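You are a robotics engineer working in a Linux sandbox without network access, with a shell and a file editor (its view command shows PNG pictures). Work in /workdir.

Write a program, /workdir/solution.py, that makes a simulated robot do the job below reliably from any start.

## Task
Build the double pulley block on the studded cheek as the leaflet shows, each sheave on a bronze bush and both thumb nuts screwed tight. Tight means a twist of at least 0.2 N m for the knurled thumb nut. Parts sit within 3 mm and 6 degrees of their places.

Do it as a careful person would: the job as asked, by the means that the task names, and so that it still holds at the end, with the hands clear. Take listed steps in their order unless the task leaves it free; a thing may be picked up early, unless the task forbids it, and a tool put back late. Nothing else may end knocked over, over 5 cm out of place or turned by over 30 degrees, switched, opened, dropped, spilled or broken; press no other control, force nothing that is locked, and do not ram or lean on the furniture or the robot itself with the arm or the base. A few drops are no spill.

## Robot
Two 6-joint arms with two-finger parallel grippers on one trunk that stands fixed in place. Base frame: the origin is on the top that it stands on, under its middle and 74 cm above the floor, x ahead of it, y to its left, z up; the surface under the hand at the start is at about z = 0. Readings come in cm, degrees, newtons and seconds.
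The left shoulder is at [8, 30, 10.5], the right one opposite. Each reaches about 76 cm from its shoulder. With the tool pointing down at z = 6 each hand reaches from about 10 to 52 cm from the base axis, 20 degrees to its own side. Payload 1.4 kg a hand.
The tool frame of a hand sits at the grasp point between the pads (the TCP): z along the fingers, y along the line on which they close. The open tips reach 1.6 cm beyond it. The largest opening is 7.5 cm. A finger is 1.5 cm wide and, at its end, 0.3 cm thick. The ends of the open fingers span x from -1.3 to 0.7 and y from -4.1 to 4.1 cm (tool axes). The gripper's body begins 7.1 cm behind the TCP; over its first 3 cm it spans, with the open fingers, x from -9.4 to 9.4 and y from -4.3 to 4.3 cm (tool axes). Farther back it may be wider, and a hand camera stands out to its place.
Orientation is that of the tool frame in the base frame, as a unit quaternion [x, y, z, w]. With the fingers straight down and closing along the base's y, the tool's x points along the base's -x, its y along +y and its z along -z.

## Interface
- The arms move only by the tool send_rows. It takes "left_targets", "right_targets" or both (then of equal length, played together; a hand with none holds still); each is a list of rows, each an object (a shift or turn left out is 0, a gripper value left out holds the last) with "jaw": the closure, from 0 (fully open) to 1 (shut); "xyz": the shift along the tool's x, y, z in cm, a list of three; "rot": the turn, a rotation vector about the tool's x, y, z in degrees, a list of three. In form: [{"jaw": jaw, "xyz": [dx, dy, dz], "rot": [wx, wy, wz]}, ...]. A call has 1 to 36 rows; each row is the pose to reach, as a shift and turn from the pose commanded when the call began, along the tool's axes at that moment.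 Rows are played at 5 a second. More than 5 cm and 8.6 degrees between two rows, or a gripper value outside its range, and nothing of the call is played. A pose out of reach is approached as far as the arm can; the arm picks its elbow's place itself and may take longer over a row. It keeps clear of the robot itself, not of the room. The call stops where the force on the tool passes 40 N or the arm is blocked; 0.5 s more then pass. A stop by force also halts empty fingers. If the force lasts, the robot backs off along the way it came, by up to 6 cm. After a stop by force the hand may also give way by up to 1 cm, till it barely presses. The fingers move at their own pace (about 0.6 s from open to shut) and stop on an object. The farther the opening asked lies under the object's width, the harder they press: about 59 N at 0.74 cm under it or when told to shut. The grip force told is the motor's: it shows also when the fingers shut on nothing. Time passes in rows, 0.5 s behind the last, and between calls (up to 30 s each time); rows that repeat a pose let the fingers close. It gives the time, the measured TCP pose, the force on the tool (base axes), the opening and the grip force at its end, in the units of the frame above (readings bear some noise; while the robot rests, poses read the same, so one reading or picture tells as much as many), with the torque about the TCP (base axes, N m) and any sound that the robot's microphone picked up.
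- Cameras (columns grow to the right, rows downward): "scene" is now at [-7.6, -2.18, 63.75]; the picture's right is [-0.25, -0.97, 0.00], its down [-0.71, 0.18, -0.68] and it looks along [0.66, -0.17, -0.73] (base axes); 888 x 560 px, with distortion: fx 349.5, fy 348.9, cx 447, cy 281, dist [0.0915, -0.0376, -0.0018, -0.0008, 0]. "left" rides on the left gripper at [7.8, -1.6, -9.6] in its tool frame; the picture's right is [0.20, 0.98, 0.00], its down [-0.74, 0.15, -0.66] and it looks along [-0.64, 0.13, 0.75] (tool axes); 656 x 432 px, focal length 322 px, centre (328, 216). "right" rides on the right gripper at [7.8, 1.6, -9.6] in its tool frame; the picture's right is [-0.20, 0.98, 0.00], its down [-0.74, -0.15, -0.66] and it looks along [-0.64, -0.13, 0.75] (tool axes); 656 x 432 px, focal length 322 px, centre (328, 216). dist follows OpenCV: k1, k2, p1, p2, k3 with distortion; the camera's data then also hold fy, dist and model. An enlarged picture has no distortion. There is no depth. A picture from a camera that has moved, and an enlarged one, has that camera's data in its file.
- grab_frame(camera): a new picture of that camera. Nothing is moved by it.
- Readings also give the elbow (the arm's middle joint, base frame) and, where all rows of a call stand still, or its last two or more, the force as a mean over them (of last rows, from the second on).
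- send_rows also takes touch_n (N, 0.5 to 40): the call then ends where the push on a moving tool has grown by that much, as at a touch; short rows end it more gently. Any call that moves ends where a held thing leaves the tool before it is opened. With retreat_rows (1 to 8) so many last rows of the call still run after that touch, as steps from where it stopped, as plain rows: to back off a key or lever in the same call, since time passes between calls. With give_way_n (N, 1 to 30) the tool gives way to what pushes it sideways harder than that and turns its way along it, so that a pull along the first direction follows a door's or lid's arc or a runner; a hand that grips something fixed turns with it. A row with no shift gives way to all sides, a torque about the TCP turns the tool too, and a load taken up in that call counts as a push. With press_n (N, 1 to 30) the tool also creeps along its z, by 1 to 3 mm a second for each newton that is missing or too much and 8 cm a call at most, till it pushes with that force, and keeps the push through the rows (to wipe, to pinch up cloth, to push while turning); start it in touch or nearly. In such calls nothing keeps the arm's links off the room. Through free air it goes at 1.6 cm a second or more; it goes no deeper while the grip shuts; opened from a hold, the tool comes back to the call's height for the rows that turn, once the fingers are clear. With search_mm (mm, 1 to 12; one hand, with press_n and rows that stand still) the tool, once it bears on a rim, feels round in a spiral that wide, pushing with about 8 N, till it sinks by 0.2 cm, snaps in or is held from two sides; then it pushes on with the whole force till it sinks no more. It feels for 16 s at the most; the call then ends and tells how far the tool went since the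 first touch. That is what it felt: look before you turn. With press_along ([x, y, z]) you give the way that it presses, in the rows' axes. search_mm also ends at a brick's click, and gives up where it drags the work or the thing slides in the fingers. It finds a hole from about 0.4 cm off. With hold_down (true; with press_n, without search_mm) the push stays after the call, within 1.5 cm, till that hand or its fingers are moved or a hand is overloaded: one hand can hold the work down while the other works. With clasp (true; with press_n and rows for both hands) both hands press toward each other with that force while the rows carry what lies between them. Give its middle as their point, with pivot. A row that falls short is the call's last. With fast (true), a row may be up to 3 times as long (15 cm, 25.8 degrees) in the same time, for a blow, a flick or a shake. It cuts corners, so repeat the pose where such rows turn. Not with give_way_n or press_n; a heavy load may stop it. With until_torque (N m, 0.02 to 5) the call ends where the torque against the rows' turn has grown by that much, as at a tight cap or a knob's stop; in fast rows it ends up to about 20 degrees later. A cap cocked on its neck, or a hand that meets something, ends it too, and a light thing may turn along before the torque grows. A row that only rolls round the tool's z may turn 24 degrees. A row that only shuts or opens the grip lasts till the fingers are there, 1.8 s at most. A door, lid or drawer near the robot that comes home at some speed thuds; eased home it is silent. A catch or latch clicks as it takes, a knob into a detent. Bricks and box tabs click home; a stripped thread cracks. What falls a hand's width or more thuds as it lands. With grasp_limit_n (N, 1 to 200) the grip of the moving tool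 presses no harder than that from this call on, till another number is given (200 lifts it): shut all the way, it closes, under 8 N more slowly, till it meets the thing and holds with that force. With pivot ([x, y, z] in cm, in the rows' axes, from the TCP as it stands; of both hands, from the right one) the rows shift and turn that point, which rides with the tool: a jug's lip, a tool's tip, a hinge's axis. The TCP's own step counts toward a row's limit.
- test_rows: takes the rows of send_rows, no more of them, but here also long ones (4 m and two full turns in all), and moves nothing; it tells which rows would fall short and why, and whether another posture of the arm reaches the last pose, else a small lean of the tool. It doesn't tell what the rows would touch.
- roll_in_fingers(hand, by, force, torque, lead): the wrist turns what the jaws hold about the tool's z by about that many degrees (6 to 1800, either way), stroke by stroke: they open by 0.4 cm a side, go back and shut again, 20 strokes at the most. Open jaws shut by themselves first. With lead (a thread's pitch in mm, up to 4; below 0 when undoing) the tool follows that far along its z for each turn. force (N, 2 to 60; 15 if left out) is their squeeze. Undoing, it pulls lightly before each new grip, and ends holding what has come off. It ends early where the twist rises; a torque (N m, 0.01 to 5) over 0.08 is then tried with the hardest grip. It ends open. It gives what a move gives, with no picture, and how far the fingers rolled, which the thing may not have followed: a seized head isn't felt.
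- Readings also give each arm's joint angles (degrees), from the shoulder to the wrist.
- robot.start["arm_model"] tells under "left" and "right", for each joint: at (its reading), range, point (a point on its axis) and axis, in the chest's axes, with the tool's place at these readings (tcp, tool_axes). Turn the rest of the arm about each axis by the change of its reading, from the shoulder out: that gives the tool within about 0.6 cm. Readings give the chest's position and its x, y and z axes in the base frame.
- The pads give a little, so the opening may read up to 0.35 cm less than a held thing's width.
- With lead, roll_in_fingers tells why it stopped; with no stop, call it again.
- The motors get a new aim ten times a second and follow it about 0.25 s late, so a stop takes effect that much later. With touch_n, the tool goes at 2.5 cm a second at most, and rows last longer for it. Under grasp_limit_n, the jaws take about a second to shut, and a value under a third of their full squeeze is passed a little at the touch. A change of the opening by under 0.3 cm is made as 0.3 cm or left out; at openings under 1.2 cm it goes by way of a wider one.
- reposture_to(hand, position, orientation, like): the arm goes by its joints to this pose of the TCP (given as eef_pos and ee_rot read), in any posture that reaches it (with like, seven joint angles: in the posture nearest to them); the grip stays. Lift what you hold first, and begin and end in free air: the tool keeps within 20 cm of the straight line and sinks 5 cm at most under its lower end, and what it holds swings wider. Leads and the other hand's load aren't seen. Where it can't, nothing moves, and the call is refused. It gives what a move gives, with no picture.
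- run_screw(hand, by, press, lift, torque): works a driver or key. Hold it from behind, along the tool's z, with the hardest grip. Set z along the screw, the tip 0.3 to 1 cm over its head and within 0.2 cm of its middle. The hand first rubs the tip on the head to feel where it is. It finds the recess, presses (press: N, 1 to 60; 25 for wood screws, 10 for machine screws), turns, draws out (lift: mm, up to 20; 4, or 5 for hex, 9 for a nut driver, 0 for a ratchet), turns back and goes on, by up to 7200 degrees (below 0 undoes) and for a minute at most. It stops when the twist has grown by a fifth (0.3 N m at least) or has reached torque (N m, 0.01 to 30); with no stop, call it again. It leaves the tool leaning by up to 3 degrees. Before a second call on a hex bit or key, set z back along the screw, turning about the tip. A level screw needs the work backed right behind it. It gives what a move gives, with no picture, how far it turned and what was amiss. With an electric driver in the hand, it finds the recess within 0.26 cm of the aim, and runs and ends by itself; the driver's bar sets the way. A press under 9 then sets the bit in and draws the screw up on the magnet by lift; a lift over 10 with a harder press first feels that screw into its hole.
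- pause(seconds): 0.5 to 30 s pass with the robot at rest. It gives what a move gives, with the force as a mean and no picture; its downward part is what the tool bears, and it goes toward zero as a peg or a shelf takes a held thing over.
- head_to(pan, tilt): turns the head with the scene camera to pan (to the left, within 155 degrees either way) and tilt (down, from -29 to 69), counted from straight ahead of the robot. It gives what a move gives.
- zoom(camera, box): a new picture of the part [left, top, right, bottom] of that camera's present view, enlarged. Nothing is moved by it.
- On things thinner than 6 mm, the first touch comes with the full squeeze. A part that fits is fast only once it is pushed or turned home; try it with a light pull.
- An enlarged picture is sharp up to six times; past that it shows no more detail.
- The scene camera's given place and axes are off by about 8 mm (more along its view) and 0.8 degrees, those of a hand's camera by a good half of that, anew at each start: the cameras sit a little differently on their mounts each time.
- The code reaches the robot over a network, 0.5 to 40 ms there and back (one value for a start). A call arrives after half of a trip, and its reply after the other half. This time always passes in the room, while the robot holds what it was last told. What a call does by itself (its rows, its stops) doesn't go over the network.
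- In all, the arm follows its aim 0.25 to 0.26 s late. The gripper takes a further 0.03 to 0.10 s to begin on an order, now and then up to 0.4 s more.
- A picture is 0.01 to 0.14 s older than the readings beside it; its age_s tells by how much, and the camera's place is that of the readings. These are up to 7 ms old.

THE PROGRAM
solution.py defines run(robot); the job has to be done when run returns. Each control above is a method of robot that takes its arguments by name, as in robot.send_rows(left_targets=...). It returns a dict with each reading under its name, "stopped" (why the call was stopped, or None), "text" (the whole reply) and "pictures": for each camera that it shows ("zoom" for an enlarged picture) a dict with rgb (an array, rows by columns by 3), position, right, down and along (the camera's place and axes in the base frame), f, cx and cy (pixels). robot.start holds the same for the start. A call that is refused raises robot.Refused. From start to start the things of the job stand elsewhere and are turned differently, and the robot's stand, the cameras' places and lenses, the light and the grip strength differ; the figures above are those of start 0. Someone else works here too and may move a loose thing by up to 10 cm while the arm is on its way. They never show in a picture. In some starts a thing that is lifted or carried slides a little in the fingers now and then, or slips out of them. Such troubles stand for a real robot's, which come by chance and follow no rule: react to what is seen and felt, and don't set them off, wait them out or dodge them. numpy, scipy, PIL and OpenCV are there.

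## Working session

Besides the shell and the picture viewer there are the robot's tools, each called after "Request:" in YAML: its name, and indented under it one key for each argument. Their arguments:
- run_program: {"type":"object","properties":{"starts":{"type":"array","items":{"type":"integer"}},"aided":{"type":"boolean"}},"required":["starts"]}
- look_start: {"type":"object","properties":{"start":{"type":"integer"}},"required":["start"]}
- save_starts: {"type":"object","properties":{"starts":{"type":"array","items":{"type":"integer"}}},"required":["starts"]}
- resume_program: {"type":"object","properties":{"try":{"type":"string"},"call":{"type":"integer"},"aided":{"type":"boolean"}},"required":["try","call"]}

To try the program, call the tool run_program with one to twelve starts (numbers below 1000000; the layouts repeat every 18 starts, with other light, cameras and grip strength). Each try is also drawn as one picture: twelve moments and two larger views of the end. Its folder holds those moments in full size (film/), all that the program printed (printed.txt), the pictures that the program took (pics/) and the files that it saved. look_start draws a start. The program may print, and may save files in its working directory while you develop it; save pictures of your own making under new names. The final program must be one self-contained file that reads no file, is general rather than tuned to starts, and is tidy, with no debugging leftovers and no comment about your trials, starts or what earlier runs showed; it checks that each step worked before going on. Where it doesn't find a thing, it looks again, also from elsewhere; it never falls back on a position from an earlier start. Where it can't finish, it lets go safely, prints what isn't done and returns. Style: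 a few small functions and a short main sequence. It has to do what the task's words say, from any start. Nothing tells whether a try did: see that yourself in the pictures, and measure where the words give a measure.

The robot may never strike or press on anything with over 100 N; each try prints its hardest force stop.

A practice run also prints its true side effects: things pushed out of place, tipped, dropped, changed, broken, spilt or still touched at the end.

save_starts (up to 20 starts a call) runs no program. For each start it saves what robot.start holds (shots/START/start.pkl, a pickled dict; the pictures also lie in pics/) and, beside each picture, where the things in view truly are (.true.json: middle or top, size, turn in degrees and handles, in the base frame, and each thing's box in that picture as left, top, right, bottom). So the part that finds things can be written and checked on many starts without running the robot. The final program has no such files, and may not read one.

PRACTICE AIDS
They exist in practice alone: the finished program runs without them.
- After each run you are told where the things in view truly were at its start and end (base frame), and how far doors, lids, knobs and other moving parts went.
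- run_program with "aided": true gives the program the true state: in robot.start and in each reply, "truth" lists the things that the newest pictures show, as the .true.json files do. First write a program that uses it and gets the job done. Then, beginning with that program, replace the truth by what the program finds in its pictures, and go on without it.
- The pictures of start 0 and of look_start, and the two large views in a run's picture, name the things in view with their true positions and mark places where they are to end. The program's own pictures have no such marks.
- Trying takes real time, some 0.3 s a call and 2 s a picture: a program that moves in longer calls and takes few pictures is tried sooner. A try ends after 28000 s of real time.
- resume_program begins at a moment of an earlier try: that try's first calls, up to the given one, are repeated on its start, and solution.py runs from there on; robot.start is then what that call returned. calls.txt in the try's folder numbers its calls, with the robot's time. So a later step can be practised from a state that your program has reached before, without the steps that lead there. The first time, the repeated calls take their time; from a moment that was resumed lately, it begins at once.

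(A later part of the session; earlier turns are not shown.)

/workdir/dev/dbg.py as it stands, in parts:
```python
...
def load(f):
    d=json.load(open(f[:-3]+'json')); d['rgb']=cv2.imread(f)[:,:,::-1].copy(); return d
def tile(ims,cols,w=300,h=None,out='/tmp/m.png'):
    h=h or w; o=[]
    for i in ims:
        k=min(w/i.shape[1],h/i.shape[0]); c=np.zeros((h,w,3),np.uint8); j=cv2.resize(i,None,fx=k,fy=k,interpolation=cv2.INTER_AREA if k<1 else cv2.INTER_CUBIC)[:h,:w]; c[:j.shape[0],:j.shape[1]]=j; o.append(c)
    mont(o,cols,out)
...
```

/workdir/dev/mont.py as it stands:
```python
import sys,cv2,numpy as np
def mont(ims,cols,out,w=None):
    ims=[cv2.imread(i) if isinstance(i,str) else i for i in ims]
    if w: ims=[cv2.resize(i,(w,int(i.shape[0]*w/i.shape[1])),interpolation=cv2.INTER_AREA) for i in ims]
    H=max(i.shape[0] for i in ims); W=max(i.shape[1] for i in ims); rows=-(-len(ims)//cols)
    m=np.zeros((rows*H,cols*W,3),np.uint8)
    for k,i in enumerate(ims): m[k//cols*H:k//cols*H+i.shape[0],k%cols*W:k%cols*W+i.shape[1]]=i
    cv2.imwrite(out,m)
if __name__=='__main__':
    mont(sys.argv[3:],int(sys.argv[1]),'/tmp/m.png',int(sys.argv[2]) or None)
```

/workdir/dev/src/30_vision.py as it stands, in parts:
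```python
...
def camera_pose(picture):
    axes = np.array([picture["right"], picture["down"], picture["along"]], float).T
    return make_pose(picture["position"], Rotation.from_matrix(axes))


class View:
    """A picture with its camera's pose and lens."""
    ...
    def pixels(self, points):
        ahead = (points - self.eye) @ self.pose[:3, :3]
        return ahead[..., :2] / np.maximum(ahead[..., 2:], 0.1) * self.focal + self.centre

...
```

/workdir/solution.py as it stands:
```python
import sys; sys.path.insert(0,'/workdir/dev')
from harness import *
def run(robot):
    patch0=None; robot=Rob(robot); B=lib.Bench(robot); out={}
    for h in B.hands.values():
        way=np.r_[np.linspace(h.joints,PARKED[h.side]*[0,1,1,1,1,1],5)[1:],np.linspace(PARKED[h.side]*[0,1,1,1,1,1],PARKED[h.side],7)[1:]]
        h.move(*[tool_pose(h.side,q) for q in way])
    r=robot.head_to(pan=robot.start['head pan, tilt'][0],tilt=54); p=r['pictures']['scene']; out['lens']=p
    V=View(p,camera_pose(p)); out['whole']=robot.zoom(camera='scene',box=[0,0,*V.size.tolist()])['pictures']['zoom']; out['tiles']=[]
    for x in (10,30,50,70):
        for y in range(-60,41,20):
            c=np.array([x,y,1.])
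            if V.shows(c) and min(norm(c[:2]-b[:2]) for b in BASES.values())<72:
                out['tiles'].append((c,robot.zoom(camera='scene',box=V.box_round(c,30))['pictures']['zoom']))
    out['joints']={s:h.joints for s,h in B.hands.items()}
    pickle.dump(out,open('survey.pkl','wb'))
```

Request:
run_program:
  starts: [0,1,2,3,4,5,6,7,8]

```text
start 0: the program crashed; ended at 12 s after 3 calls; force stops 0; side effects: none; picture: runs/019_start0/film.png
truly, at the start (base frame, cm): studded cheek middle [29.1, -0.1, 3.9], turned 178.0 degrees; hook plate middle [31.5, -37.9, 2.2], turned -90.0 degrees; top cheek middle [40.7, -35.3, 2.2], turned -90.0 degrees; bronze bush middle [19.9, -7.0, 0.9], turned 19.0 degrees; rope sheave middle [38.5, -13.8, 0.8], turned -9.0 degrees; steel spacer middle [51.5, -24.3, 0.9], turned -141.0 degrees; steel spacer middle [25.6, 9.7, 0.9], turned 48.0 degrees; bronze bush middle [51.7, 5.1, 0.9], turned 147.0 degrees; rope sheave middle [42.2, 29.6, 0.8], turned -131.0 degrees; steel spacer middle [42.1, 3.0, 0.9], turned -108.0 degrees; steel spacer middle [36.2, -7.0, 0.9], turned 90.0 degrees; thick washer middle [46.5, -7.0, 2.3], turned -90.0 degrees; thick washer middle [47.1, -10.9, 0.9], turned -89.0 degrees; knurled thumb nut middle [20.9, -14.1, 0.6], turned -69.0 degrees; knurled thumb nut middle [42.5, -23.1, 0.6], turned 21.0 degrees; pulley leaflet middle [65.8, -8.9, 13.3], turned -90.0 degrees
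truly, at the end (base frame, cm): studded cheek middle [29.1, -0.1, 3.9], turned 178.0 degrees; hook plate middle [31.5, -37.9, 2.2], turned -90.0 degrees; top cheek middle [40.7, -35.3, 2.2], turned -90.0 degrees; bronze bush middle [19.9, -7.0, 0.9], turned 19.0 degrees; rope sheave middle [38.5, -13.8, 0.8], turned -9.0 degrees; steel spacer middle [51.5, -24.3, 0.9], turned -141.0 degrees; steel spacer middle [25.6, 9.7, 0.9], turned 48.0 degrees; bronze bush middle [51.7, 5.1, 0.9], turned 147.0 degrees; rope sheave middle [42.2, 29.6, 0.8], turned -131.0 degrees; steel spacer middle [42.1, 3.0, 0.9], turned -108.0 degrees; steel spacer middle [36.2, -7.0, 0.9], turned 90.0 degrees; thick washer middle [46.5, -7.0, 2.3], turned -90.0 degrees; thick washer middle [47.1, -10.9, 0.9], turned -89.0 degrees; knurled thumb nut middle [20.9, -14.1, 0.6], turned -69.0 degrees; knurled thumb nut middle [42.5, -23.1, 0.6], turned 21.0 degrees
Traceback (most recent call last):
  File "solution.py", line 8, in run
    r=robot.head_to(pan=robot.start['head pan, tilt'][0],tilt=54); p=r['pictures']['scene']; out['lens']=p
                                                                     ~~~~~~~~~~~~~^^^^^^^^^
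KeyError: 'scene'

start 1: the program crashed; ended at 12 s after 3 calls; force stops 0; side effects: none; picture: runs/019_start1/film.png
truly, at the start (base frame, cm): studded cheek middle [22.5, 2.5, 3.9], turned 141.0 degrees; hook plate middle [56.7, -39.5, 2.2], turned -42.0 degrees; top cheek middle [60.8, -31.5, 2.2], turned -45.0 degrees; bronze bush middle [27.8, -36.1, 0.9], turned 125.0 degrees; rope sheave middle [45.3, -26.0, 0.8], turned 39.0 degrees; steel spacer middle [31.5, -5.8, 0.9], turned 103.0 degrees; steel spacer middle [16.7, -4.6, 0.9], turned 2.0 degrees; bronze bush middle [31.0, -22.6, 0.9], turned 89.0 degrees; rope sheave middle [12.9, 15.2, 0.8], turned -90.0 degrees; steel spacer middle [8.8, -3.0, 0.9], turned -99.0 degrees; steel spacer middle [24.5, -9.8, 0.9], turned 132.0 degrees; thick washer middle [44.9, -7.4, 2.3], turned -45.0 degrees; thick washer middle [49.1, -11.7, 2.3], turned -45.0 degrees; knurled thumb nut middle [36.2, -16.3, 0.6], turned 76.0 degrees; knurled thumb nut middle [61.4, -22.0, 0.6], turned 27.0 degrees; pulley leaflet middle [62.3, 0.8, 13.3], turned -41.0 degrees
truly, at the end (base frame, cm): studded cheek middle [22.5, 2.5, 3.9], turned 141.0 degrees; hook plate middle [56.7, -39.5, 2.2], turned -42.0 degrees; top cheek middle [60.8, -31.5, 2.2], turned -45.0 degrees; bronze bush middle [27.8, -36.1, 0.9], turned 125.0 degrees; rope sheave middle [45.3, -26.0, 0.8], turned 39.0 degrees; steel spacer middle [31.5, -5.8, 0.9], turned 103.0 degrees; steel spacer middle [16.7, -4.6, 0.9], turned 2.0 degrees; bronze bush middle [31.0, -22.6, 0.9], turned 89.0 degrees; rope sheave middle [12.9, 15.2, 0.8], turned -90.0 degrees; steel spacer middle [8.8, -3.0, 0.9], turned -99.0 degrees;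 steel spacer middle [24.5, -9.8, 0.9], turned 132.0 degrees; thick washer middle [44.9, -7.4, 2.3], turned -45.0 degrees; thick washer middle [49.1, -11.7, 2.3], turned -45.0 degrees; knurled thumb nut middle [36.2, -16.3, 0.6], turned 76.0 degrees; knurled thumb nut middle [61.4, -22.0, 0.6], turned 27.0 degrees
Traceback (most recent call last):
  File "solution.py", line 8, in run
    r=robot.head_to(pan=robot.start['head pan, tilt'][0],tilt=54); p=r['pictures']['scene']; out['lens']=p
                                                                     ~~~~~~~~~~~~~^^^^^^^^^
KeyError: 'scene'

start 2: the program crashed; ended at 12 s after 3 calls; force stops 0; side effects: none; picture: runs/019_start2/film.png
truly, at the start (base frame, cm): studded cheek middle [27.9, -1.2, 3.9], turned 144.0 degrees; hook plate middle [59.7, -36.4, 2.2], turned -45.0 degrees; top cheek middle [64.3, -28.0, 2.2], turned -45.0 degrees; bronze bush middle [40.6, -13.3, 0.9], turned -36.0 degrees; rope sheave middle [47.6, -17.1, 0.8], turned 114.0 degrees; steel spacer middle [35.7, -25.9, 0.9], turned -11.0 degrees; steel spacer middle [19.9, 6.9, 0.9], turned 149.0 degrees; bronze bush middle [8.4, 1.4, 0.9], turned 166.0 degrees; rope sheave middle [32.5, 10.3, 0.8], turned -126.0 degrees; steel spacer middle [50.3, 0.0, 0.9], turned 179.0 degrees; steel spacer middle [44.1, -1.0, 0.9], turned 102.0 degrees; thick washer middle [49.2, -5.5, 0.9], turned -41.0 degrees; thick washer middle [52.7, -8.1, 2.3], turned -45.0 degrees; knurled thumb nut middle [22.3, -21.0, 0.6], turned -71.0 degrees; knurled thumb nut middle [50.2, -25.5, 0.6], turned 65.0 degrees; pulley leaflet middle [62.2, 7.4, 13.3], turned -43.0 degrees
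truly, at the end (base frame, cm): studded cheek middle [27.9, -1.2, 3.9], turned 144.0 degrees; hook plate middle [59.7, -36.4, 2.2], turned -45.0 degrees; top cheek middle [64.3, -28.0, 2.2], turned -45.0 degrees; bronze bush middle [40.6, -13.3, 0.9], turned -36.0 degrees; rope sheave middle [47.6, -17.1, 0.8], turned 114.0 degrees; steel spacer middle [35.7, -25.9, 0.9], turned -11.0 degrees; steel spacer middle [19.9, 6.9, 0.9], turned 149.0 degrees; bronze bush middle [8.4, 1.4, 0.9], turned 166.0 degrees; rope sheave middle [32.5, 10.3, 0.8], turned -126.0 degrees; steel spacer middle [50.3, 0.0, 0.9], turned 179.0 degrees; steel spacer middle [44.1, -1.0, 0.9], turned 102.0 degrees; thick washer middle [49.2, -5.5, 0.9], turned -41.0 degrees; thick washer middle [52.7, -8.1, 2.3], turned -45.0 degrees; knurled thumb nut middle [22.3, -21.0, 0.6], turned -71.0 degrees; knurled thumb nut middle [50.2, -25.5, 0.6], turned 65.0 degrees
Traceback (most recent call last):
  File "solution.py", line 8, in run
    r=robot.head_to(pan=robot.start['head pan, tilt'][0],tilt=54); p=r['pictures']['scene']; out['lens']=p
                                                                     ~~~~~~~~~~~~~^^^^^^^^^
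KeyError: 'scene'

start 3: the program crashed; ended at 12 s after 3 calls; force stops 0; side effects: none; picture: runs/019_start3/film.png
truly, at the start (base frame, cm): studded cheek middle [25.0, -3.3, 3.9], turned -13.0 degrees; hook plate middle [31.5, -27.9, 2.2], turned -90.0 degrees; top cheek middle [40.7, -25.3, 2.2], turned -90.0 degrees; bronze bush middle [28.4, 16.7, 0.9], turned -33.0 degrees; rope sheave middle [37.9, 3.9, 0.8], turned 71.0 degrees; steel spacer middle [15.1, -11.6, 0.9], turned -94.0 degrees; steel spacer middle [27.2, -10.6, 0.9], turned -126.0 degrees; bronze bush middle [57.5, 27.4, 0.9], turned -135.0 degrees; rope sheave middle [17.2, 30.5, 0.8], turned 76.0 degrees; steel spacer middle [19.8, 12.3, 0.9], turned 114.0 degrees; steel spacer middle [23.4, 37.8, 0.9], turned -177.0 degrees; thick washer middle [47.2, 1.4, 0.9], turned -84.0 degrees; thick washer middle [46.5, -3.0, 2.3], turned -90.0 degrees; knurled thumb nut middle [40.4, -4.3, 0.6], turned -46.0 degrees; knurled thumb nut middle [50.0, -10.9, 0.6], turned 22.0 degrees; pulley leaflet middle [66.2, 1.5, 13.3], turned -89.0 degrees
truly, at the end (base frame, cm): studded cheek middle [25.0, -3.3, 3.9], turned -13.0 degrees; hook plate middle [31.5, -27.9, 2.2], turned -90.0 degrees; top cheek middle [40.7, -25.3, 2.2], turned -90.0 degrees; bronze bush middle [28.4, 16.7, 0.9], turned -33.0 degrees; rope sheave middle [37.9, 3.9, 0.8], turned 71.0 degrees; steel spacer middle [15.1, -11.6, 0.9], turned -94.0 degrees; steel spacer middle [27.2, -10.6, 0.9], turned -126.0 degrees; bronze bush middle [57.5, 27.4, 0.9], turned -135.0 degrees; rope sheave middle [17.2, 30.5, 0.8], turned 76.0 degrees; steel spacer middle [19.8, 12.3, 0.9], turned 114.0 degrees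; steel spacer middle [23.4, 37.8, 0.9], turned -177.0 degrees; thick washer middle [47.2, 1.4, 0.9], turned -84.0 degrees; thick washer middle [46.5, -3.0, 2.3], turned -90.0 degrees; knurled thumb nut middle [40.4, -4.3, 0.6], turned -46.0 degrees; knurled thumb nut middle [50.0, -10.9, 0.6], turned 22.0 degrees
Traceback (most recent call last):
  File "solution.py", line 8, in run
    r=robot.head_to(pan=robot.start['head pan, tilt'][0],tilt=54); p=r['pictures']['scene']; out['lens']=p
                                                                     ~~~~~~~~~~~~~^^^^^^^^^
KeyError: 'scene'

start 4: the program crashed; ended at 12 s after 3 calls; force stops 0; side effects: none; picture: runs/019_start4/film.png
truly, at the start (base frame, cm): studded cheek middle [30.6, -3.4, 3.9], turned -89.0 degrees; hook plate middle [26.5, -32.9, 2.2], turned -90.0 degrees; top cheek middle [35.7, -30.3, 2.2], turned -90.0 degrees; bronze bush middle [44.6, 17.5, 0.9], turned -46.0 degrees; rope sheave middle [27.4, 9.1, 0.8], turned 125.0 degrees; steel spacer middle [29.9, -12.5, 0.9], turned 162.0 degrees; steel spacer middle [36.5, -17.4, 0.9], turned -88.0 degrees; bronze bush middle [23.8, 26.5, 0.9], turned 46.0 degrees; rope sheave middle [51.5, 25.3, 0.8], turned 160.0 degrees; steel spacer middle [38.7, 4.2, 0.9], turned 128.0 degrees; steel spacer middle [36.3, 12.5, 0.9], turned 157.0 degrees; thick washer middle [41.5, -2.1, 2.3], turned -86.0 degrees; thick washer middle [41.5, -8.0, 2.3], turned -90.0 degrees; knurled thumb nut middle [12.7, -19.1, 0.6], turned 150.0 degrees; knurled thumb nut middle [18.1, -24.2, 0.6], turned 34.0 degrees; pulley leaflet middle [56.0, -10.9, 13.3], turned -92.0 degrees
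truly, at the end (base frame, cm): studded cheek middle [30.6, -3.4, 3.9], turned -89.0 degrees; hook plate middle [26.5, -32.9, 2.2], turned -90.0 degrees; top cheek middle [35.7, -30.3, 2.2], turned -90.0 degrees; bronze bush middle [44.6, 17.5, 0.9], turned -46.0 degrees; rope sheave middle [27.4, 9.1, 0.8], turned 125.0 degrees; steel spacer middle [29.9, -12.5, 0.9], turned 162.0 degrees; steel spacer middle [36.5, -17.4, 0.9], turned -88.0 degrees; bronze bush middle [23.8, 26.5, 0.9], turned 46.0 degrees; rope sheave middle [51.5, 25.3, 0.8], turned 160.0 degrees; steel spacer middle [38.7, 4.2, 0.9], turned 128.0 degrees; steel spacer middle [36.3, 12.5, 0.9], turned 157.0 degrees; thick washer middle [41.5, -2.1, 2.3], turned -86.0 degrees; thick washer middle [41.5, -8.0, 2.3], turned -90.0 degrees; knurled thumb nut middle [12.7, -19.1, 0.6], turned 150.0 degrees; knurled thumb nut middle [18.1, -24.2, 0.6], turned 34.0 degrees
Traceback (most recent call last):
  File "solution.py", line 8, in run
    r=robot.head_to(pan=robot.start['head pan, tilt'][0],tilt=54); p=r['pictures']['scene']; out['lens']=p
                                                                     ~~~~~~~~~~~~~^^^^^^^^^
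KeyError: 'scene'

start 5: the program crashed; ended at 12 s after 3 calls; force stops 0; side effects: none; picture: runs/019_start5/film.png
truly, at the start (base frame, cm): studded cheek middle [21.8, -4.0, 3.9], turned -88.0 degrees; hook plate middle [32.4, -38.2, 2.2], turned -91.0 degrees; top cheek middle [40.7, -35.3, 2.2], turned -90.0 degrees; bronze bush middle [29.7, 14.8, 0.9], turned 76.0 degrees; rope sheave middle [36.8, 11.5, 0.8], turned 94.0 degrees; steel spacer middle [28.3, -7.7, 0.9], turned 66.0 degrees; steel spacer middle [44.8, 22.0, 0.9], turned 158.0 degrees; bronze bush middle [27.7, 19.5, 0.9], turned 117.0 degrees; rope sheave middle [46.1, 3.0, 0.8], turned -98.0 degrees; steel spacer middle [30.1, 1.3, 0.9], turned 41.0 degrees; steel spacer middle [35.7, 33.4, 0.9], turned 73.0 degrees; thick washer middle [46.5, -7.0, 2.3], turned -90.0 degrees; thick washer middle [46.5, -13.0, 2.3], turned -90.0 degrees; knurled thumb nut middle [46.5, -22.4, 0.6], turned -59.0 degrees; knurled thumb nut middle [38.0, -4.1, 0.6], turned -119.0 degrees; pulley leaflet middle [62.7, 2.4, 13.3], turned -91.0 degrees
truly, at the end (base frame, cm): studded cheek middle [21.8, -4.0, 3.9], turned -88.0 degrees; hook plate middle [32.4, -38.2, 2.2], turned -91.0 degrees; top cheek middle [40.7, -35.3, 2.2], turned -90.0 degrees; bronze bush middle [29.7, 14.8, 0.9], turned 76.0 degrees; rope sheave middle [36.8, 11.5, 0.8], turned 94.0 degrees; steel spacer middle [28.3, -7.7, 0.9], turned 66.0 degrees; steel spacer middle [44.8, 22.0, 0.9], turned 158.0 degrees; bronze bush middle [27.7, 19.5, 0.9], turned 117.0 degrees; rope sheave middle [46.1, 3.0, 0.8], turned -98.0 degrees; steel spacer middle [30.1, 1.3, 0.9], turned 41.0 degrees; steel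 spacer middle [35.7, 33.4, 0.9], turned 73.0 degrees; thick washer middle [46.5, -7.0, 2.3], turned -90.0 degrees; thick washer middle [46.5, -13.0, 2.3], turned -90.0 degrees; knurled thumb nut middle [46.5, -22.4, 0.6], turned -59.0 degrees; knurled thumb nut middle [38.0, -4.1, 0.6], turned -119.0 degrees
Traceback (most recent call last):
  File "solution.py", line 8, in run
    r=robot.head_to(pan=robot.start['head pan, tilt'][0],tilt=54); p=r['pictures']['scene']; out['lens']=p
                                                                     ~~~~~~~~~~~~~^^^^^^^^^
KeyError: 'scene'

start 6: the program crashed; ended at 12 s after 3 calls; force stops 0; side effects: none; picture: runs/019_start6/film.png
truly, at the start (base frame, cm): studded cheek middle [49.4, -30.9, 3.9], turned 101.0 degrees; hook plate middle [32.8, -38.1, 2.2], turned -90.0 degrees; top cheek middle [40.7, -35.3, 2.2], turned -90.0 degrees; bronze bush middle [40.5, -13.8, 0.9], turned -106.0 degrees; rope sheave middle [30.8, 15.9, 0.8], turned -103.0 degrees; steel spacer middle [35.3, 2.7, 0.9], turned -113.0 degrees; steel spacer middle [42.2, 5.4, 0.9], turned 153.0 degrees; bronze bush middle [43.6, 11.5, 0.9], turned 120.0 degrees; rope sheave middle [30.6, -12.4, 0.8], turned -115.0 degrees; steel spacer middle [32.4, 25.9, 0.9], turned -120.0 degrees; steel spacer middle [20.3, 20.9, 0.9], turned 100.0 degrees; thick washer middle [45.9, -8.8, 0.9], turned -91.0 degrees; thick washer middle [46.5, -13.0, 2.3], turned -90.0 degrees; knurled thumb nut middle [27.9, -3.4, 0.6], turned -144.0 degrees; knurled thumb nut middle [15.3, -4.7, 0.6], turned -21.0 degrees; pulley leaflet middle [66.4, -9.6, 13.3], turned -91.0 degrees
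truly, at the end (base frame, cm): studded cheek middle [49.4, -30.9, 3.9], turned 101.0 degrees; hook plate middle [32.8, -38.1, 2.2], turned -90.0 degrees; top cheek middle [40.7, -35.3, 2.2], turned -90.0 degrees; bronze bush middle [40.5, -13.8, 0.9], turned -106.0 degrees; rope sheave middle [30.8, 15.9, 0.8], turned -103.0 degrees; steel spacer middle [35.3, 2.7, 0.9], turned -113.0 degrees; steel spacer middle [42.2, 5.4, 0.9], turned 153.0 degrees; bronze bush middle [43.6, 11.5, 0.9], turned 120.0 degrees; rope sheave middle [30.6, -12.4, 0.8], turned -115.0 degrees; steel spacer middle [32.4, 25.9, 0.9], turned -120.0 degrees; steel spacer middle [20.3, 20.9, 0.9], turned 100.0 degrees; thick washer middle [45.9, -8.8, 0.9], turned -91.0 degrees; thick washer middle [46.5, -13.0, 2.3], turned -90.0 degrees; knurled thumb nut middle [27.9, -3.4, 0.6], turned -144.0 degrees; knurled thumb nut middle [15.3, -4.7, 0.6], turned -21.0 degrees
Traceback (most recent call last):
  File "solution.py", line 8, in run
    r=robot.head_to(pan=robot.start['head pan, tilt'][0],tilt=54); p=r['pictures']['scene']; out['lens']=p
                                                                     ~~~~~~~~~~~~~^^^^^^^^^
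KeyError: 'scene'

start 7: the program crashed; ended at 11 s after 3 calls; force stops 0; side effects: none; picture: runs/019_start7/film.png
truly, at the start (base frame, cm): studded cheek middle [44.6, -39.0, 3.9], turned -63.0 degrees; hook plate middle [56.2, -32.8, 2.2], turned -45.0 degrees; top cheek middle [60.8, -24.5, 2.2], turned -45.0 degrees; bronze bush middle [60.9, -15.3, 0.9], turned -79.0 degrees; rope sheave middle [37.1, -9.4, 0.8], turned -88.0 degrees; steel spacer middle [38.0, 9.0, 0.9], turned 34.0 degrees; steel spacer middle [27.3, -10.2, 0.9], turned 90.0 degrees; bronze bush middle [35.0, -16.3, 0.9], turned -28.0 degrees; rope sheave middle [26.1, -1.2, 0.8], turned -29.0 degrees; steel spacer middle [17.1, 15.0, 0.9], turned -155.0 degrees; steel spacer middle [21.7, 15.5, 0.9], turned -42.0 degrees; thick washer middle [44.9, -0.4, 2.3], turned -45.0 degrees; thick washer middle [48.5, -3.3, 1.6], turned -39.0 degrees; knurled thumb nut middle [23.3, -21.3, 0.6], turned 93.0 degrees; knurled thumb nut middle [44.4, -14.3, 0.6], turned -137.0 degrees; pulley leaflet middle [56.7, 15.0, 13.3], turned -44.0 degrees
truly, at the end (base frame, cm): studded cheek middle [44.6, -39.0, 3.9], turned -63.0 degrees; hook plate middle [56.2, -32.8, 2.2], turned -45.0 degrees; top cheek middle [60.8, -24.5, 2.2], turned -45.0 degrees; bronze bush middle [60.9, -15.3, 0.9], turned -79.0 degrees; rope sheave middle [37.1, -9.4, 0.8], turned -88.0 degrees; steel spacer middle [38.0, 9.0, 0.9], turned 34.0 degrees; steel spacer middle [27.3, -10.2, 0.9], turned 90.0 degrees; bronze bush middle [35.0, -16.3, 0.9], turned -28.0 degrees; rope sheave middle [26.1, -1.2, 0.8], turned -29.0 degrees; steel spacer middle [17.1, 15.0, 0.9], turned -155.0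 degrees; steel spacer middle [21.7, 15.5, 0.9], turned -42.0 degrees; thick washer middle [44.9, -0.4, 2.3], turned -45.0 degrees; thick washer middle [48.5, -3.3, 1.6], turned -39.0 degrees; knurled thumb nut middle [23.3, -21.3, 0.6], turned 93.0 degrees; knurled thumb nut middle [44.4, -14.3, 0.6], turned -137.0 degrees
Traceback (most recent call last):
  File "solution.py", line 8, in run
    r=robot.head_to(pan=robot.start['head pan, tilt'][0],tilt=54); p=r['pictures']['scene']; out['lens']=p
                                                                     ~~~~~~~~~~~~~^^^^^^^^^
KeyError: 'scene'

start 8: the program crashed; ended at 12 s after 3 calls; force stops 0; side effects: none; picture: runs/019_start8/film.png
truly, at the start (base frame, cm): studded cheek middle [41.9, -24.2, 3.9], turned 59.0 degrees; hook plate middle [59.7, -36.4, 2.2], turned -45.0 degrees; top cheek middle [64.0, -28.9, 2.2], turned -44.0 degrees; bronze bush middle [34.7, -15.6, 0.9], turned 104.0 degrees; rope sheave middle [14.8, 1.3, 0.8], turned -123.0 degrees; steel spacer middle [39.2, -8.7, 0.9], turned 91.0 degrees; steel spacer middle [38.0, -1.1, 0.9], turned 113.0 degrees; bronze bush middle [50.6, -17.3, 0.9], turned 172.0 degrees; rope sheave middle [23.2, 15.6, 0.8], turned -80.0 degrees; steel spacer middle [41.2, -12.6, 0.9], turned 138.0 degrees; steel spacer middle [14.1, 21.7, 0.9], turned -10.0 degrees; thick washer middle [52.7, -8.1, 2.3], turned -45.0 degrees; knurled thumb nut middle [31.5, -9.7, 0.6], turned 156.0 degrees; knurled thumb nut middle [52.1, -44.7, 0.6], turned 136.0 degrees; pulley leaflet middle [64.3, 6.0, 13.3], turned -46.0 degrees
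truly, at the end (base frame, cm): studded cheek middle [41.9, -24.2, 3.9], turned 59.0 degrees; hook plate middle [59.7, -36.4, 2.2], turned -45.0 degrees; top cheek middle [64.0, -28.9, 2.2], turned -44.0 degrees; bronze bush middle [34.7, -15.6, 0.9], turned 104.0 degrees; rope sheave middle [14.8, 1.3, 0.8], turned -123.0 degrees; steel spacer middle [39.2, -8.7, 0.9], turned 91.0 degrees; steel spacer middle [38.0, -1.1, 0.9], turned 113.0 degrees; bronze bush middle [50.6, -17.3, 0.9], turned 172.0 degrees; rope sheave middle [23.2, 15.6, 0.8], turned -80.0 degrees; steel spacer middle [41.2, -12.6, 0.9], turned 138.0 degrees; steel spacer middle [14.1, 21.7, 0.9], turned -10.0 degrees; thick washer middle [52.7, -8.1, 2.3], turned -45.0 degrees; knurled thumb nut middle [31.5, -9.7, 0.6], turned 156.0 degrees; knurled thumb nut middle [52.1, -44.7, 0.6], turned 136.0 degrees
Traceback (most recent call last):
  File "solution.py", line 8, in run
    r=robot.head_to(pan=robot.start['head pan, tilt'][0],tilt=54); p=r['pictures']['scene']; out['lens']=p
                                                                     ~~~~~~~~~~~~~^^^^^^^^^
KeyError: 'scene'
```

```bash
cd /workdir
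sed -i "s/r=robot.head_to(pan=robot.start\['head pan, tilt'\]\[0\],tilt=54); p=r\['pictures'\]\['scene'\]/robot.head_to(pan=robot.start['head pan, tilt'][0],tilt=54); p=robot.grab_frame(camera='scene')['pictures']['scene']/" solution.py; rm -rf runs/019_*
```

```text
(no output)
```

Request:
run_program:
  starts: [14]
  aided: true

```text
start 14: the program ran to its end; ended at 13 s after 28 calls; force stops 0; side effects: none; picture: runs/020_start14/film.png
truly, at the start (base frame, cm): studded cheek middle [3.3, -51.5, 3.9], turned 156.0 degrees; hook plate middle [27.6, -62.9, 2.2], turned -93.0 degrees; top cheek middle [35.7, -60.3, 2.2], turned -90.0 degrees; bronze bush middle [39.9, -19.8, 0.9], turned 167.0 degrees; rope sheave middle [13.8, -39.7, 0.8], turned -28.0 degrees; steel spacer middle [21.0, -19.6, 0.9], turned -21.0 degrees; steel spacer middle [15.8, -17.8, 0.9], turned 103.0 degrees; bronze bush middle [14.1, -13.4, 0.9], turned 77.0 degrees; rope sheave middle [54.3, -11.6, 0.8], turned 11.0 degrees; steel spacer middle [42.6, 3.1, 0.9], turned 176.0 degrees; steel spacer middle [33.6, -9.9, 0.9], turned 131.0 degrees; thick washer middle [41.7, -33.4, 1.6], turned -107.0 degrees; thick washer middle [41.5, -38.0, 2.3], turned -90.0 degrees; knurled thumb nut middle [20.0, -57.8, 0.6], turned 180.0 degrees; knurled thumb nut middle [34.4, -45.7, 0.6], turned 44.0 degrees; pulley leaflet middle [60.7, -42.5, 13.3], turned -89.0 degrees
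truly, at the end (base frame, cm): studded cheek middle [3.3, -51.5, 3.9], turned 156.0 degrees; hook plate middle [27.6, -62.9, 2.2], turned -93.0 degrees; top cheek middle [35.7, -60.3, 2.2], turned -90.0 degrees; bronze bush middle [39.9, -19.8, 0.9], turned 167.0 degrees; rope sheave middle [13.8, -39.7, 0.8], turned -28.0 degrees; steel spacer middle [21.0, -19.6, 0.9], turned -21.0 degrees; steel spacer middle [15.8, -17.8, 0.9], turned 103.0 degrees; bronze bush middle [14.1, -13.4, 0.9], turned 77.0 degrees; rope sheave middle [54.3, -11.6, 0.8], turned 11.0 degrees; steel spacer middle [42.6, 3.1, 0.9], turned 176.0 degrees; steel spacer middle [33.6, -9.9, 0.9], turned 131.0 degrees; thick washer middle [41.7, -33.4, 1.6], turned -107.0 degrees; thick washer middle [41.5, -38.0, 2.3], turned -90.0 degrees; knurled thumb nut middle [20.0, -57.8, 0.6], turned 180.0 degrees; knurled thumb nut middle [34.4, -45.7, 0.6], turned 44.0 degrees
```

```bash
cd /workdir; cat > dev/t11.py <<'E'
from dbg import *
d=pickle.load(open(sys.argv[1]+'/survey.pkl','rb')); print(len(d['tiles']),d['whole']['rgb'].shape,d['whole']['f'],d['lens']['f'])
ims=[d['whole']['rgb'][:,:,::-1].copy()]
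for c,p in d['tiles']:
    im=p['rgb'][:,:,::-1].copy(); V=View(p,camera_pose(p))
    cv2.polylines(im,[V.pixels(c+np.array([[10,10,0],[10,-10,0],[-10,-10,0],[-10,10,0]])).astype(np.int32)],True,(0,255,0),2); ims.append(im)
tile(ims,5,355,224)
E
python3 dev/t11.py runs/020_start14
```

```text
23 (562, 888, 3) 352.7 347.5
```

View /tmp/m.png

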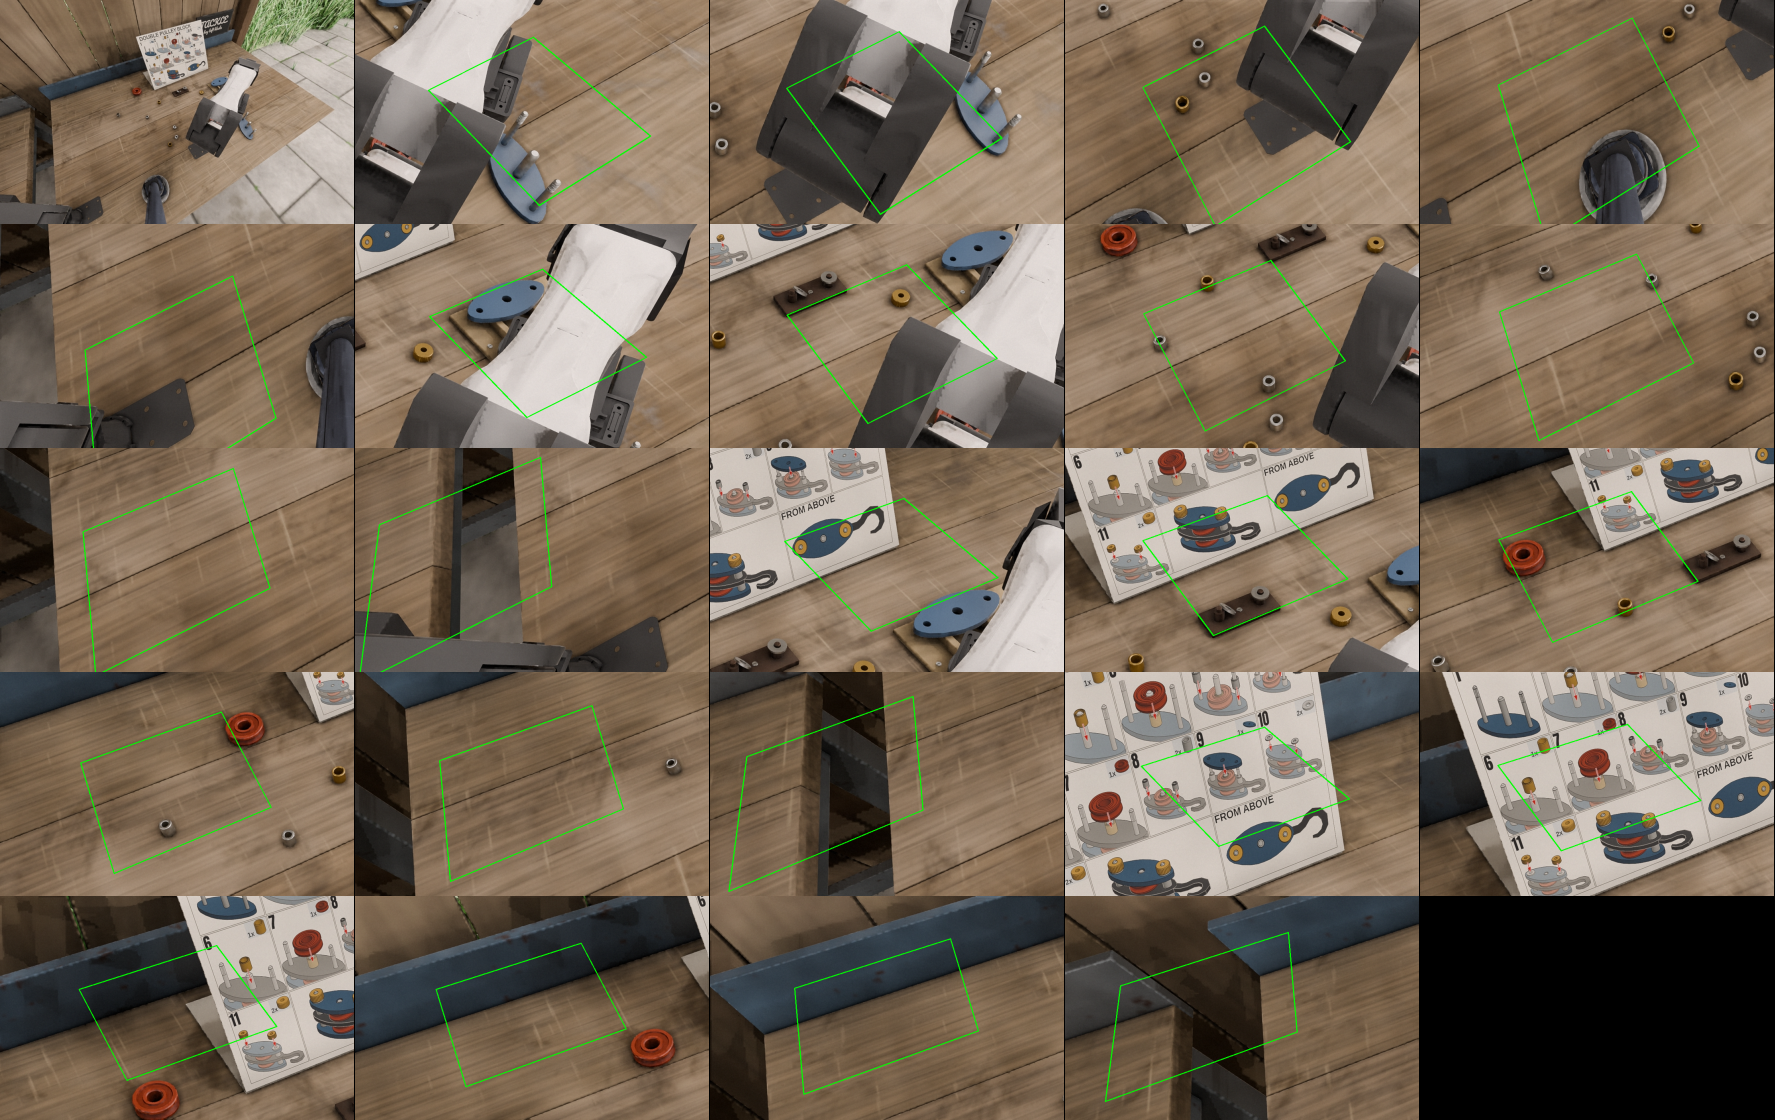

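Request:
run_program:
  starts: [19,20,21,26,27,35]
  aided: true

```text
start 19: the program ran to its end; ended at 13 s after 29 calls; force stops 0; side effects: none; picture: runs/021_start19/film.png
truly, at the start (base frame, cm): studded cheek middle [22.5, 2.5, 3.9], turned 141.0 degrees; hook plate middle [56.7, -39.5, 2.2], turned -42.0 degrees; top cheek middle [60.8, -31.5, 2.2], turned -45.0 degrees; bronze bush middle [27.8, -36.1, 0.9], turned 125.0 degrees; rope sheave middle [45.3, -26.0, 0.8], turned 39.0 degrees; steel spacer middle [31.5, -5.8, 0.9], turned 103.0 degrees; steel spacer middle [16.7, -4.6, 0.9], turned 2.0 degrees; bronze bush middle [31.0, -22.6, 0.9], turned 89.0 degrees; rope sheave middle [12.9, 15.2, 0.8], turned -90.0 degrees; steel spacer middle [8.8, -3.0, 0.9], turned -99.0 degrees; steel spacer middle [24.5, -9.8, 0.9], turned 132.0 degrees; thick washer middle [44.9, -7.4, 2.3], turned -45.0 degrees; thick washer middle [49.1, -11.7, 2.3], turned -45.0 degrees; knurled thumb nut middle [36.2, -16.3, 0.6], turned 76.0 degrees; knurled thumb nut middle [61.4, -22.0, 0.6], turned 27.0 degrees; pulley leaflet middle [62.3, 0.8, 13.3], turned -41.0 degrees
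truly, at the end (base frame, cm): studded cheek middle [22.5, 2.5, 3.9], turned 141.0 degrees; hook plate middle [56.7, -39.5, 2.2], turned -42.0 degrees; top cheek middle [60.8, -31.5, 2.2], turned -45.0 degrees; bronze bush middle [27.8, -36.1, 0.9], turned 125.0 degrees; rope sheave middle [45.3, -26.0, 0.8], turned 39.0 degrees; steel spacer middle [31.5, -5.8, 0.9], turned 103.0 degrees; steel spacer middle [16.7, -4.6, 0.9], turned 2.0 degrees; bronze bush middle [31.0, -22.6, 0.9], turned 89.0 degrees; rope sheave middle [12.9, 15.2, 0.8], turned -90.0 degrees; steel spacer middle [8.8, -3.0, 0.9], turned -99.0 degrees; steel spacer middle [24.5, -9.8, 0.9], turned 132.0 degrees; thick washer middle [44.9, -7.4, 2.3], turned -45.0 degrees; thick washer middle [49.1, -11.7, 2.3], turned -45.0 degrees; knurled thumb nut middle [36.2, -16.3, 0.6], turned 76.0 degrees; knurled thumb nut middle [61.4, -22.0, 0.6], turned 27.0 degrees

start 20: the program ran to its end; ended at 13 s after 28 calls; force stops 0; side effects: none; picture: runs/021_start20/film.png
truly, at the start (base frame, cm): studded cheek middle [27.9, -1.2, 3.9], turned 144.0 degrees; hook plate middle [59.7, -36.4, 2.2], turned -45.0 degrees; top cheek middle [64.3, -28.0, 2.2], turned -45.0 degrees; bronze bush middle [40.6, -13.3, 0.9], turned -36.0 degrees; rope sheave middle [47.6, -17.1, 0.8], turned 114.0 degrees; steel spacer middle [35.7, -25.9, 0.9], turned -11.0 degrees; steel spacer middle [19.9, 6.9, 0.9], turned 149.0 degrees; bronze bush middle [8.4, 1.4, 0.9], turned 166.0 degrees; rope sheave middle [32.5, 10.3, 0.8], turned -126.0 degrees; steel spacer middle [50.3, 0.0, 0.9], turned 179.0 degrees; steel spacer middle [44.1, -1.0, 0.9], turned 102.0 degrees; thick washer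 middle [49.2, -5.5, 0.9], turned -41.0 degrees; thick washer middle [52.7, -8.1, 2.3], turned -45.0 degrees; knurled thumb nut middle [22.3, -21.0, 0.6], turned -71.0 degrees; knurled thumb nut middle [50.2, -25.5, 0.6], turned 65.0 degrees; pulley leaflet middle [62.2, 7.4, 13.3], turned -43.0 degrees
truly, at the end (base frame, cm): studded cheek middle [27.9, -1.2, 3.9], turned 144.0 degrees; hook plate middle [59.7, -36.4, 2.2], turned -45.0 degrees; top cheek middle [64.3, -28.0, 2.2], turned -45.0 degrees; bronze bush middle [40.6, -13.3, 0.9], turned -36.0 degrees; rope sheave middle [47.6, -17.1, 0.8], turned 114.0 degrees; steel spacer middle [35.7, -25.9, 0.9], turned -11.0 degrees; steel spacer middle [19.9, 6.9, 0.9], turned 149.0 degrees; bronze bush middle [8.4, 1.4, 0.9], turned 166.0 degrees; rope sheave middle [32.5, 10.3, 0.8], turned -126.0 degrees; steel spacer middle [50.3, 0.0, 0.9], turned 179.0 degrees; steel spacer middle [44.1, -1.0, 0.9], turned 102.0 degrees; thick washer middle [49.2, -5.5, 0.9], turned -41.0 degrees; thick washer middle [52.7, -8.1, 2.3], turned -45.0 degrees; knurled thumb nut middle [22.3, -21.0, 0.6], turned -71.0 degrees; knurled thumb nut middle [50.2, -25.5, 0.6], turned 65.0 degrees

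start 21: the program ran to its end; ended at 13 s after 29 calls; force stops 0; side effects: none; picture: runs/021_start21/film.png
truly, at the start (base frame, cm): studded cheek middle [25.0, -3.3, 3.9], turned -13.0 degrees; hook plate middle [31.5, -27.9, 2.2], turned -90.0 degrees; top cheek middle [40.7, -25.3, 2.2], turned -90.0 degrees; bronze bush middle [28.4, 16.7, 0.9], turned -33.0 degrees; rope sheave middle [37.9, 3.9, 0.8], turned 71.0 degrees; steel spacer middle [15.1, -11.6, 0.9], turned -94.0 degrees; steel spacer middle [27.2, -10.6, 0.9], turned -126.0 degrees; bronze bush middle [57.5, 27.4, 0.9], turned -135.0 degrees; rope sheave middle [17.2, 30.5, 0.8], turned 76.0 degrees; steel spacer middle [19.8, 12.3, 0.9], turned 114.0 degrees; steel spacer middle [23.4, 37.8, 0.9], turned -177.0 degrees; thick washer middle [47.2, 1.4, 0.9], turned -84.0 degrees; thick washer middle [46.5, -3.0, 2.3], turned -90.0 degrees; knurled thumb nut middle [40.4, -4.3, 0.6], turned -46.0 degrees; knurled thumb nut middle [50.0, -10.9, 0.6], turned 22.0 degrees; pulley leaflet middle [66.2, 1.5, 13.3], turned -89.0 degrees
truly, at the end (base frame, cm): studded cheek middle [25.0, -3.3, 3.9], turned -13.0 degrees; hook plate middle [31.5, -27.9, 2.2], turned -90.0 degrees; top cheek middle [40.7, -25.3, 2.2], turned -90.0 degrees; bronze bush middle [28.4, 16.7, 0.9], turned -33.0 degrees; rope sheave middle [37.9, 3.9, 0.8], turned 71.0 degrees; steel spacer middle [15.1, -11.6, 0.9], turned -94.0 degrees; steel spacer middle [27.2, -10.6, 0.9], turned -126.0 degrees; bronze bush middle [57.5, 27.4, 0.9], turned -135.0 degrees; rope sheave middle [17.2, 30.5, 0.8], turned 76.0 degrees; steel spacer middle [19.8, 12.3, 0.9], turned 114.0 degrees; steel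 spacer middle [23.4, 37.8, 0.9], turned -177.0 degrees; thick washer middle [47.2, 1.4, 0.9], turned -84.0 degrees; thick washer middle [46.5, -3.0, 2.3], turned -90.0 degrees; knurled thumb nut middle [40.4, -4.3, 0.6], turned -46.0 degrees; knurled thumb nut middle [50.0, -10.9, 0.6], turned 22.0 degrees

start 26: the program ran to its end; ended at 13 s after 29 calls; force stops 0; side effects: none; picture: runs/021_start26/film.png
truly, at the start (base frame, cm): studded cheek middle [41.9, -24.2, 3.9], turned 59.0 degrees; hook plate middle [59.7, -36.4, 2.2], turned -45.0 degrees; top cheek middle [64.0, -28.9, 2.2], turned -44.0 degrees; bronze bush middle [34.7, -15.6, 0.9], turned 104.0 degrees; rope sheave middle [14.8, 1.3, 0.8], turned -123.0 degrees; steel spacer middle [39.2, -8.7, 0.9], turned 91.0 degrees; steel spacer middle [38.0, -1.1, 0.9], turned 113.0 degrees; bronze bush middle [50.6, -17.3, 0.9], turned 172.0 degrees; rope sheave middle [23.2, 15.6, 0.8], turned -80.0 degrees; steel spacer middle [41.2, -12.6, 0.9], turned 138.0 degrees; steel spacer middle [14.1, 21.7, 0.9], turned -10.0 degrees; thick washer middle [52.7, -8.1, 2.3], turned -45.0 degrees; knurled thumb nut middle [31.5, -9.7, 0.6], turned 156.0 degrees; knurled thumb nut middle [52.1, -44.7, 0.6], turned 136.0 degrees; pulley leaflet middle [64.3, 6.0, 13.3], turned -46.0 degrees
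truly, at the end (base frame, cm): studded cheek middle [41.9, -24.2, 3.9], turned 59.0 degrees; hook plate middle [59.7, -36.4, 2.2], turned -45.0 degrees; top cheek middle [64.0, -28.9, 2.2], turned -44.0 degrees; bronze bush middle [34.7, -15.6, 0.9], turned 104.0 degrees; rope sheave middle [14.8, 1.3, 0.8], turned -123.0 degrees; steel spacer middle [39.2, -8.7, 0.9], turned 91.0 degrees; steel spacer middle [38.0, -1.1, 0.9], turned 113.0 degrees; bronze bush middle [50.6, -17.3, 0.9], turned 172.0 degrees; rope sheave middle [23.2, 15.6, 0.8], turned -80.0 degrees; steel spacer middle [41.2, -12.6, 0.9], turned 138.0 degrees; steel spacer middle [14.1, 21.7, 0.9], turned -10.0 degrees; thick washer middle [52.7, -8.1, 2.3], turned -45.0 degrees; knurled thumb nut middle [31.5, -9.7, 0.6], turned 156.0 degrees; knurled thumb nut middle [52.1, -44.7, 0.6], turned 136.0 degrees

start 27: the program ran to its end; ended at 13 s after 29 calls; force stops 0; side effects: none; picture: runs/021_start27/film.png
truly, at the start (base frame, cm): studded cheek middle [34.3, -42.4, 3.9], turned -81.0 degrees; hook plate middle [56.2, -47.0, 2.2], turned -45.0 degrees; top cheek middle [60.0, -39.3, 2.2], turned -41.0 degrees; bronze bush middle [22.4, -1.5, 0.9], turned 148.0 degrees; rope sheave middle [29.6, -27.1, 0.8], turned -72.0 degrees; steel spacer middle [37.3, -12.4, 0.9], turned 139.0 degrees; steel spacer middle [46.4, -6.9, 0.9], turned -71.0 degrees; bronze bush middle [32.7, -7.5, 0.9], turned 177.0 degrees; rope sheave middle [11.3, 4.5, 0.8], turned -46.0 degrees; steel spacer middle [20.7, -18.9, 0.9], turned 86.0 degrees; steel spacer middle [32.0, -2.1, 0.9], turned 131.0 degrees; thick washer middle [46.6, -15.3, 0.9], turned -42.0 degrees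; thick washer middle [49.1, -18.7, 2.3], turned -45.0 degrees; knurled thumb nut middle [72.5, -30.7, 0.6], turned 103.0 degrees; knurled thumb nut middle [45.7, -24.7, 0.6], turned 170.0 degrees; pulley leaflet middle [58.7, -1.1, 13.3], turned -46.0 degrees
truly, at the end (base frame, cm): studded cheek middle [34.3, -42.4, 3.9], turned -81.0 degrees; hook plate middle [56.2, -47.0, 2.2], turned -45.0 degrees; top cheek middle [60.0, -39.3, 2.2], turned -41.0 degrees; bronze bush middle [22.4, -1.5, 0.9], turned 148.0 degrees; rope sheave middle [29.6, -27.1, 0.8], turned -72.0 degrees; steel spacer middle [37.3, -12.4, 0.9], turned 139.0 degrees; steel spacer middle [46.4, -6.9, 0.9], turned -71.0 degrees; bronze bush middle [32.7, -7.5, 0.9], turned 177.0 degrees; rope sheave middle [11.3, 4.5, 0.8], turned -46.0 degrees; steel spacer middle [20.7, -18.9, 0.9], turned 86.0 degrees; steel spacer middle [32.0, -2.1, 0.9], turned 131.0 degrees; thick washer middle [46.6, -15.3, 0.9], turned -42.0 degrees; thick washer middle [49.1, -18.7, 2.3], turned -45.0 degrees; knurled thumb nut middle [72.5, -30.7, 0.6], turned 103.0 degrees; knurled thumb nut middle [45.7, -24.7, 0.6], turned 170.0 degrees

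start 35: the program ran to its end; ended at 12 s after 28 calls; force stops 0; side effects: none; picture: runs/021_start35/film.png
truly, at the start (base frame, cm): studded cheek middle [37.4, -37.1, 3.9], turned 153.0 degrees; hook plate middle [52.6, -29.3, 2.2], turned -45.0 degrees; top cheek middle [57.3, -20.9, 2.2], turned -45.0 degrees; bronze bush middle [24.4, -8.3, 0.9], turned 54.0 degrees; rope sheave middle [11.2, -0.9, 0.8], turned 27.0 degrees; steel spacer middle [4.5, 12.2, 0.9], turned -81.0 degrees; steel spacer middle [6.4, 3.6, 0.9], turned 161.0 degrees; bronze bush middle [32.2, 11.2, 0.9], turned -45.0 degrees; rope sheave middle [32.4, -9.0, 0.8], turned -26.0 degrees; steel spacer middle [22.1, -0.4, 0.9], turned 83.0 degrees; steel spacer middle [21.8, 13.0, 0.9], turned -91.0 degrees; thick washer middle [41.4, 3.2, 2.3], turned -45.0 degrees; thick washer middle [45.6, -1.1, 2.3], turned -45.0 degrees; knurled thumb nut middle [31.6, 3.0, 0.6], turned -70.0 degrees; knurled thumb nut middle [16.1, -15.8, 0.6], turned 143.0 degrees; pulley leaflet middle [57.9, 13.2, 13.3], turned -44.0 degrees
truly, at the end (base frame, cm): studded cheek middle [37.4, -37.1, 3.9], turned 153.0 degrees; hook plate middle [52.6, -29.3, 2.2], turned -45.0 degrees; top cheek middle [57.3, -20.9, 2.2], turned -45.0 degrees; bronze bush middle [24.4, -8.3, 0.9], turned 54.0 degrees; rope sheave middle [11.2, -0.9, 0.8], turned 27.0 degrees; steel spacer middle [4.5, 12.2, 0.9], turned -81.0 degrees; steel spacer middle [6.4, 3.6, 0.9], turned 161.0 degrees; bronze bush middle [32.2, 11.2, 0.9], turned -45.0 degrees; rope sheave middle [32.4, -9.0, 0.8], turned -26.0 degrees; steel spacer middle [22.1, -0.4, 0.9], turned 83.0 degrees; steel spacer middle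 [21.8, 13.0, 0.9], turned -91.0 degrees; thick washer middle [41.4, 3.2, 2.3], turned -45.0 degrees; thick washer middle [45.6, -1.1, 2.3], turned -45.0 degrees; knurled thumb nut middle [31.6, 3.0, 0.6], turned -70.0 degrees; knurled thumb nut middle [16.1, -15.8, 0.6], turned 143.0 degrees
```

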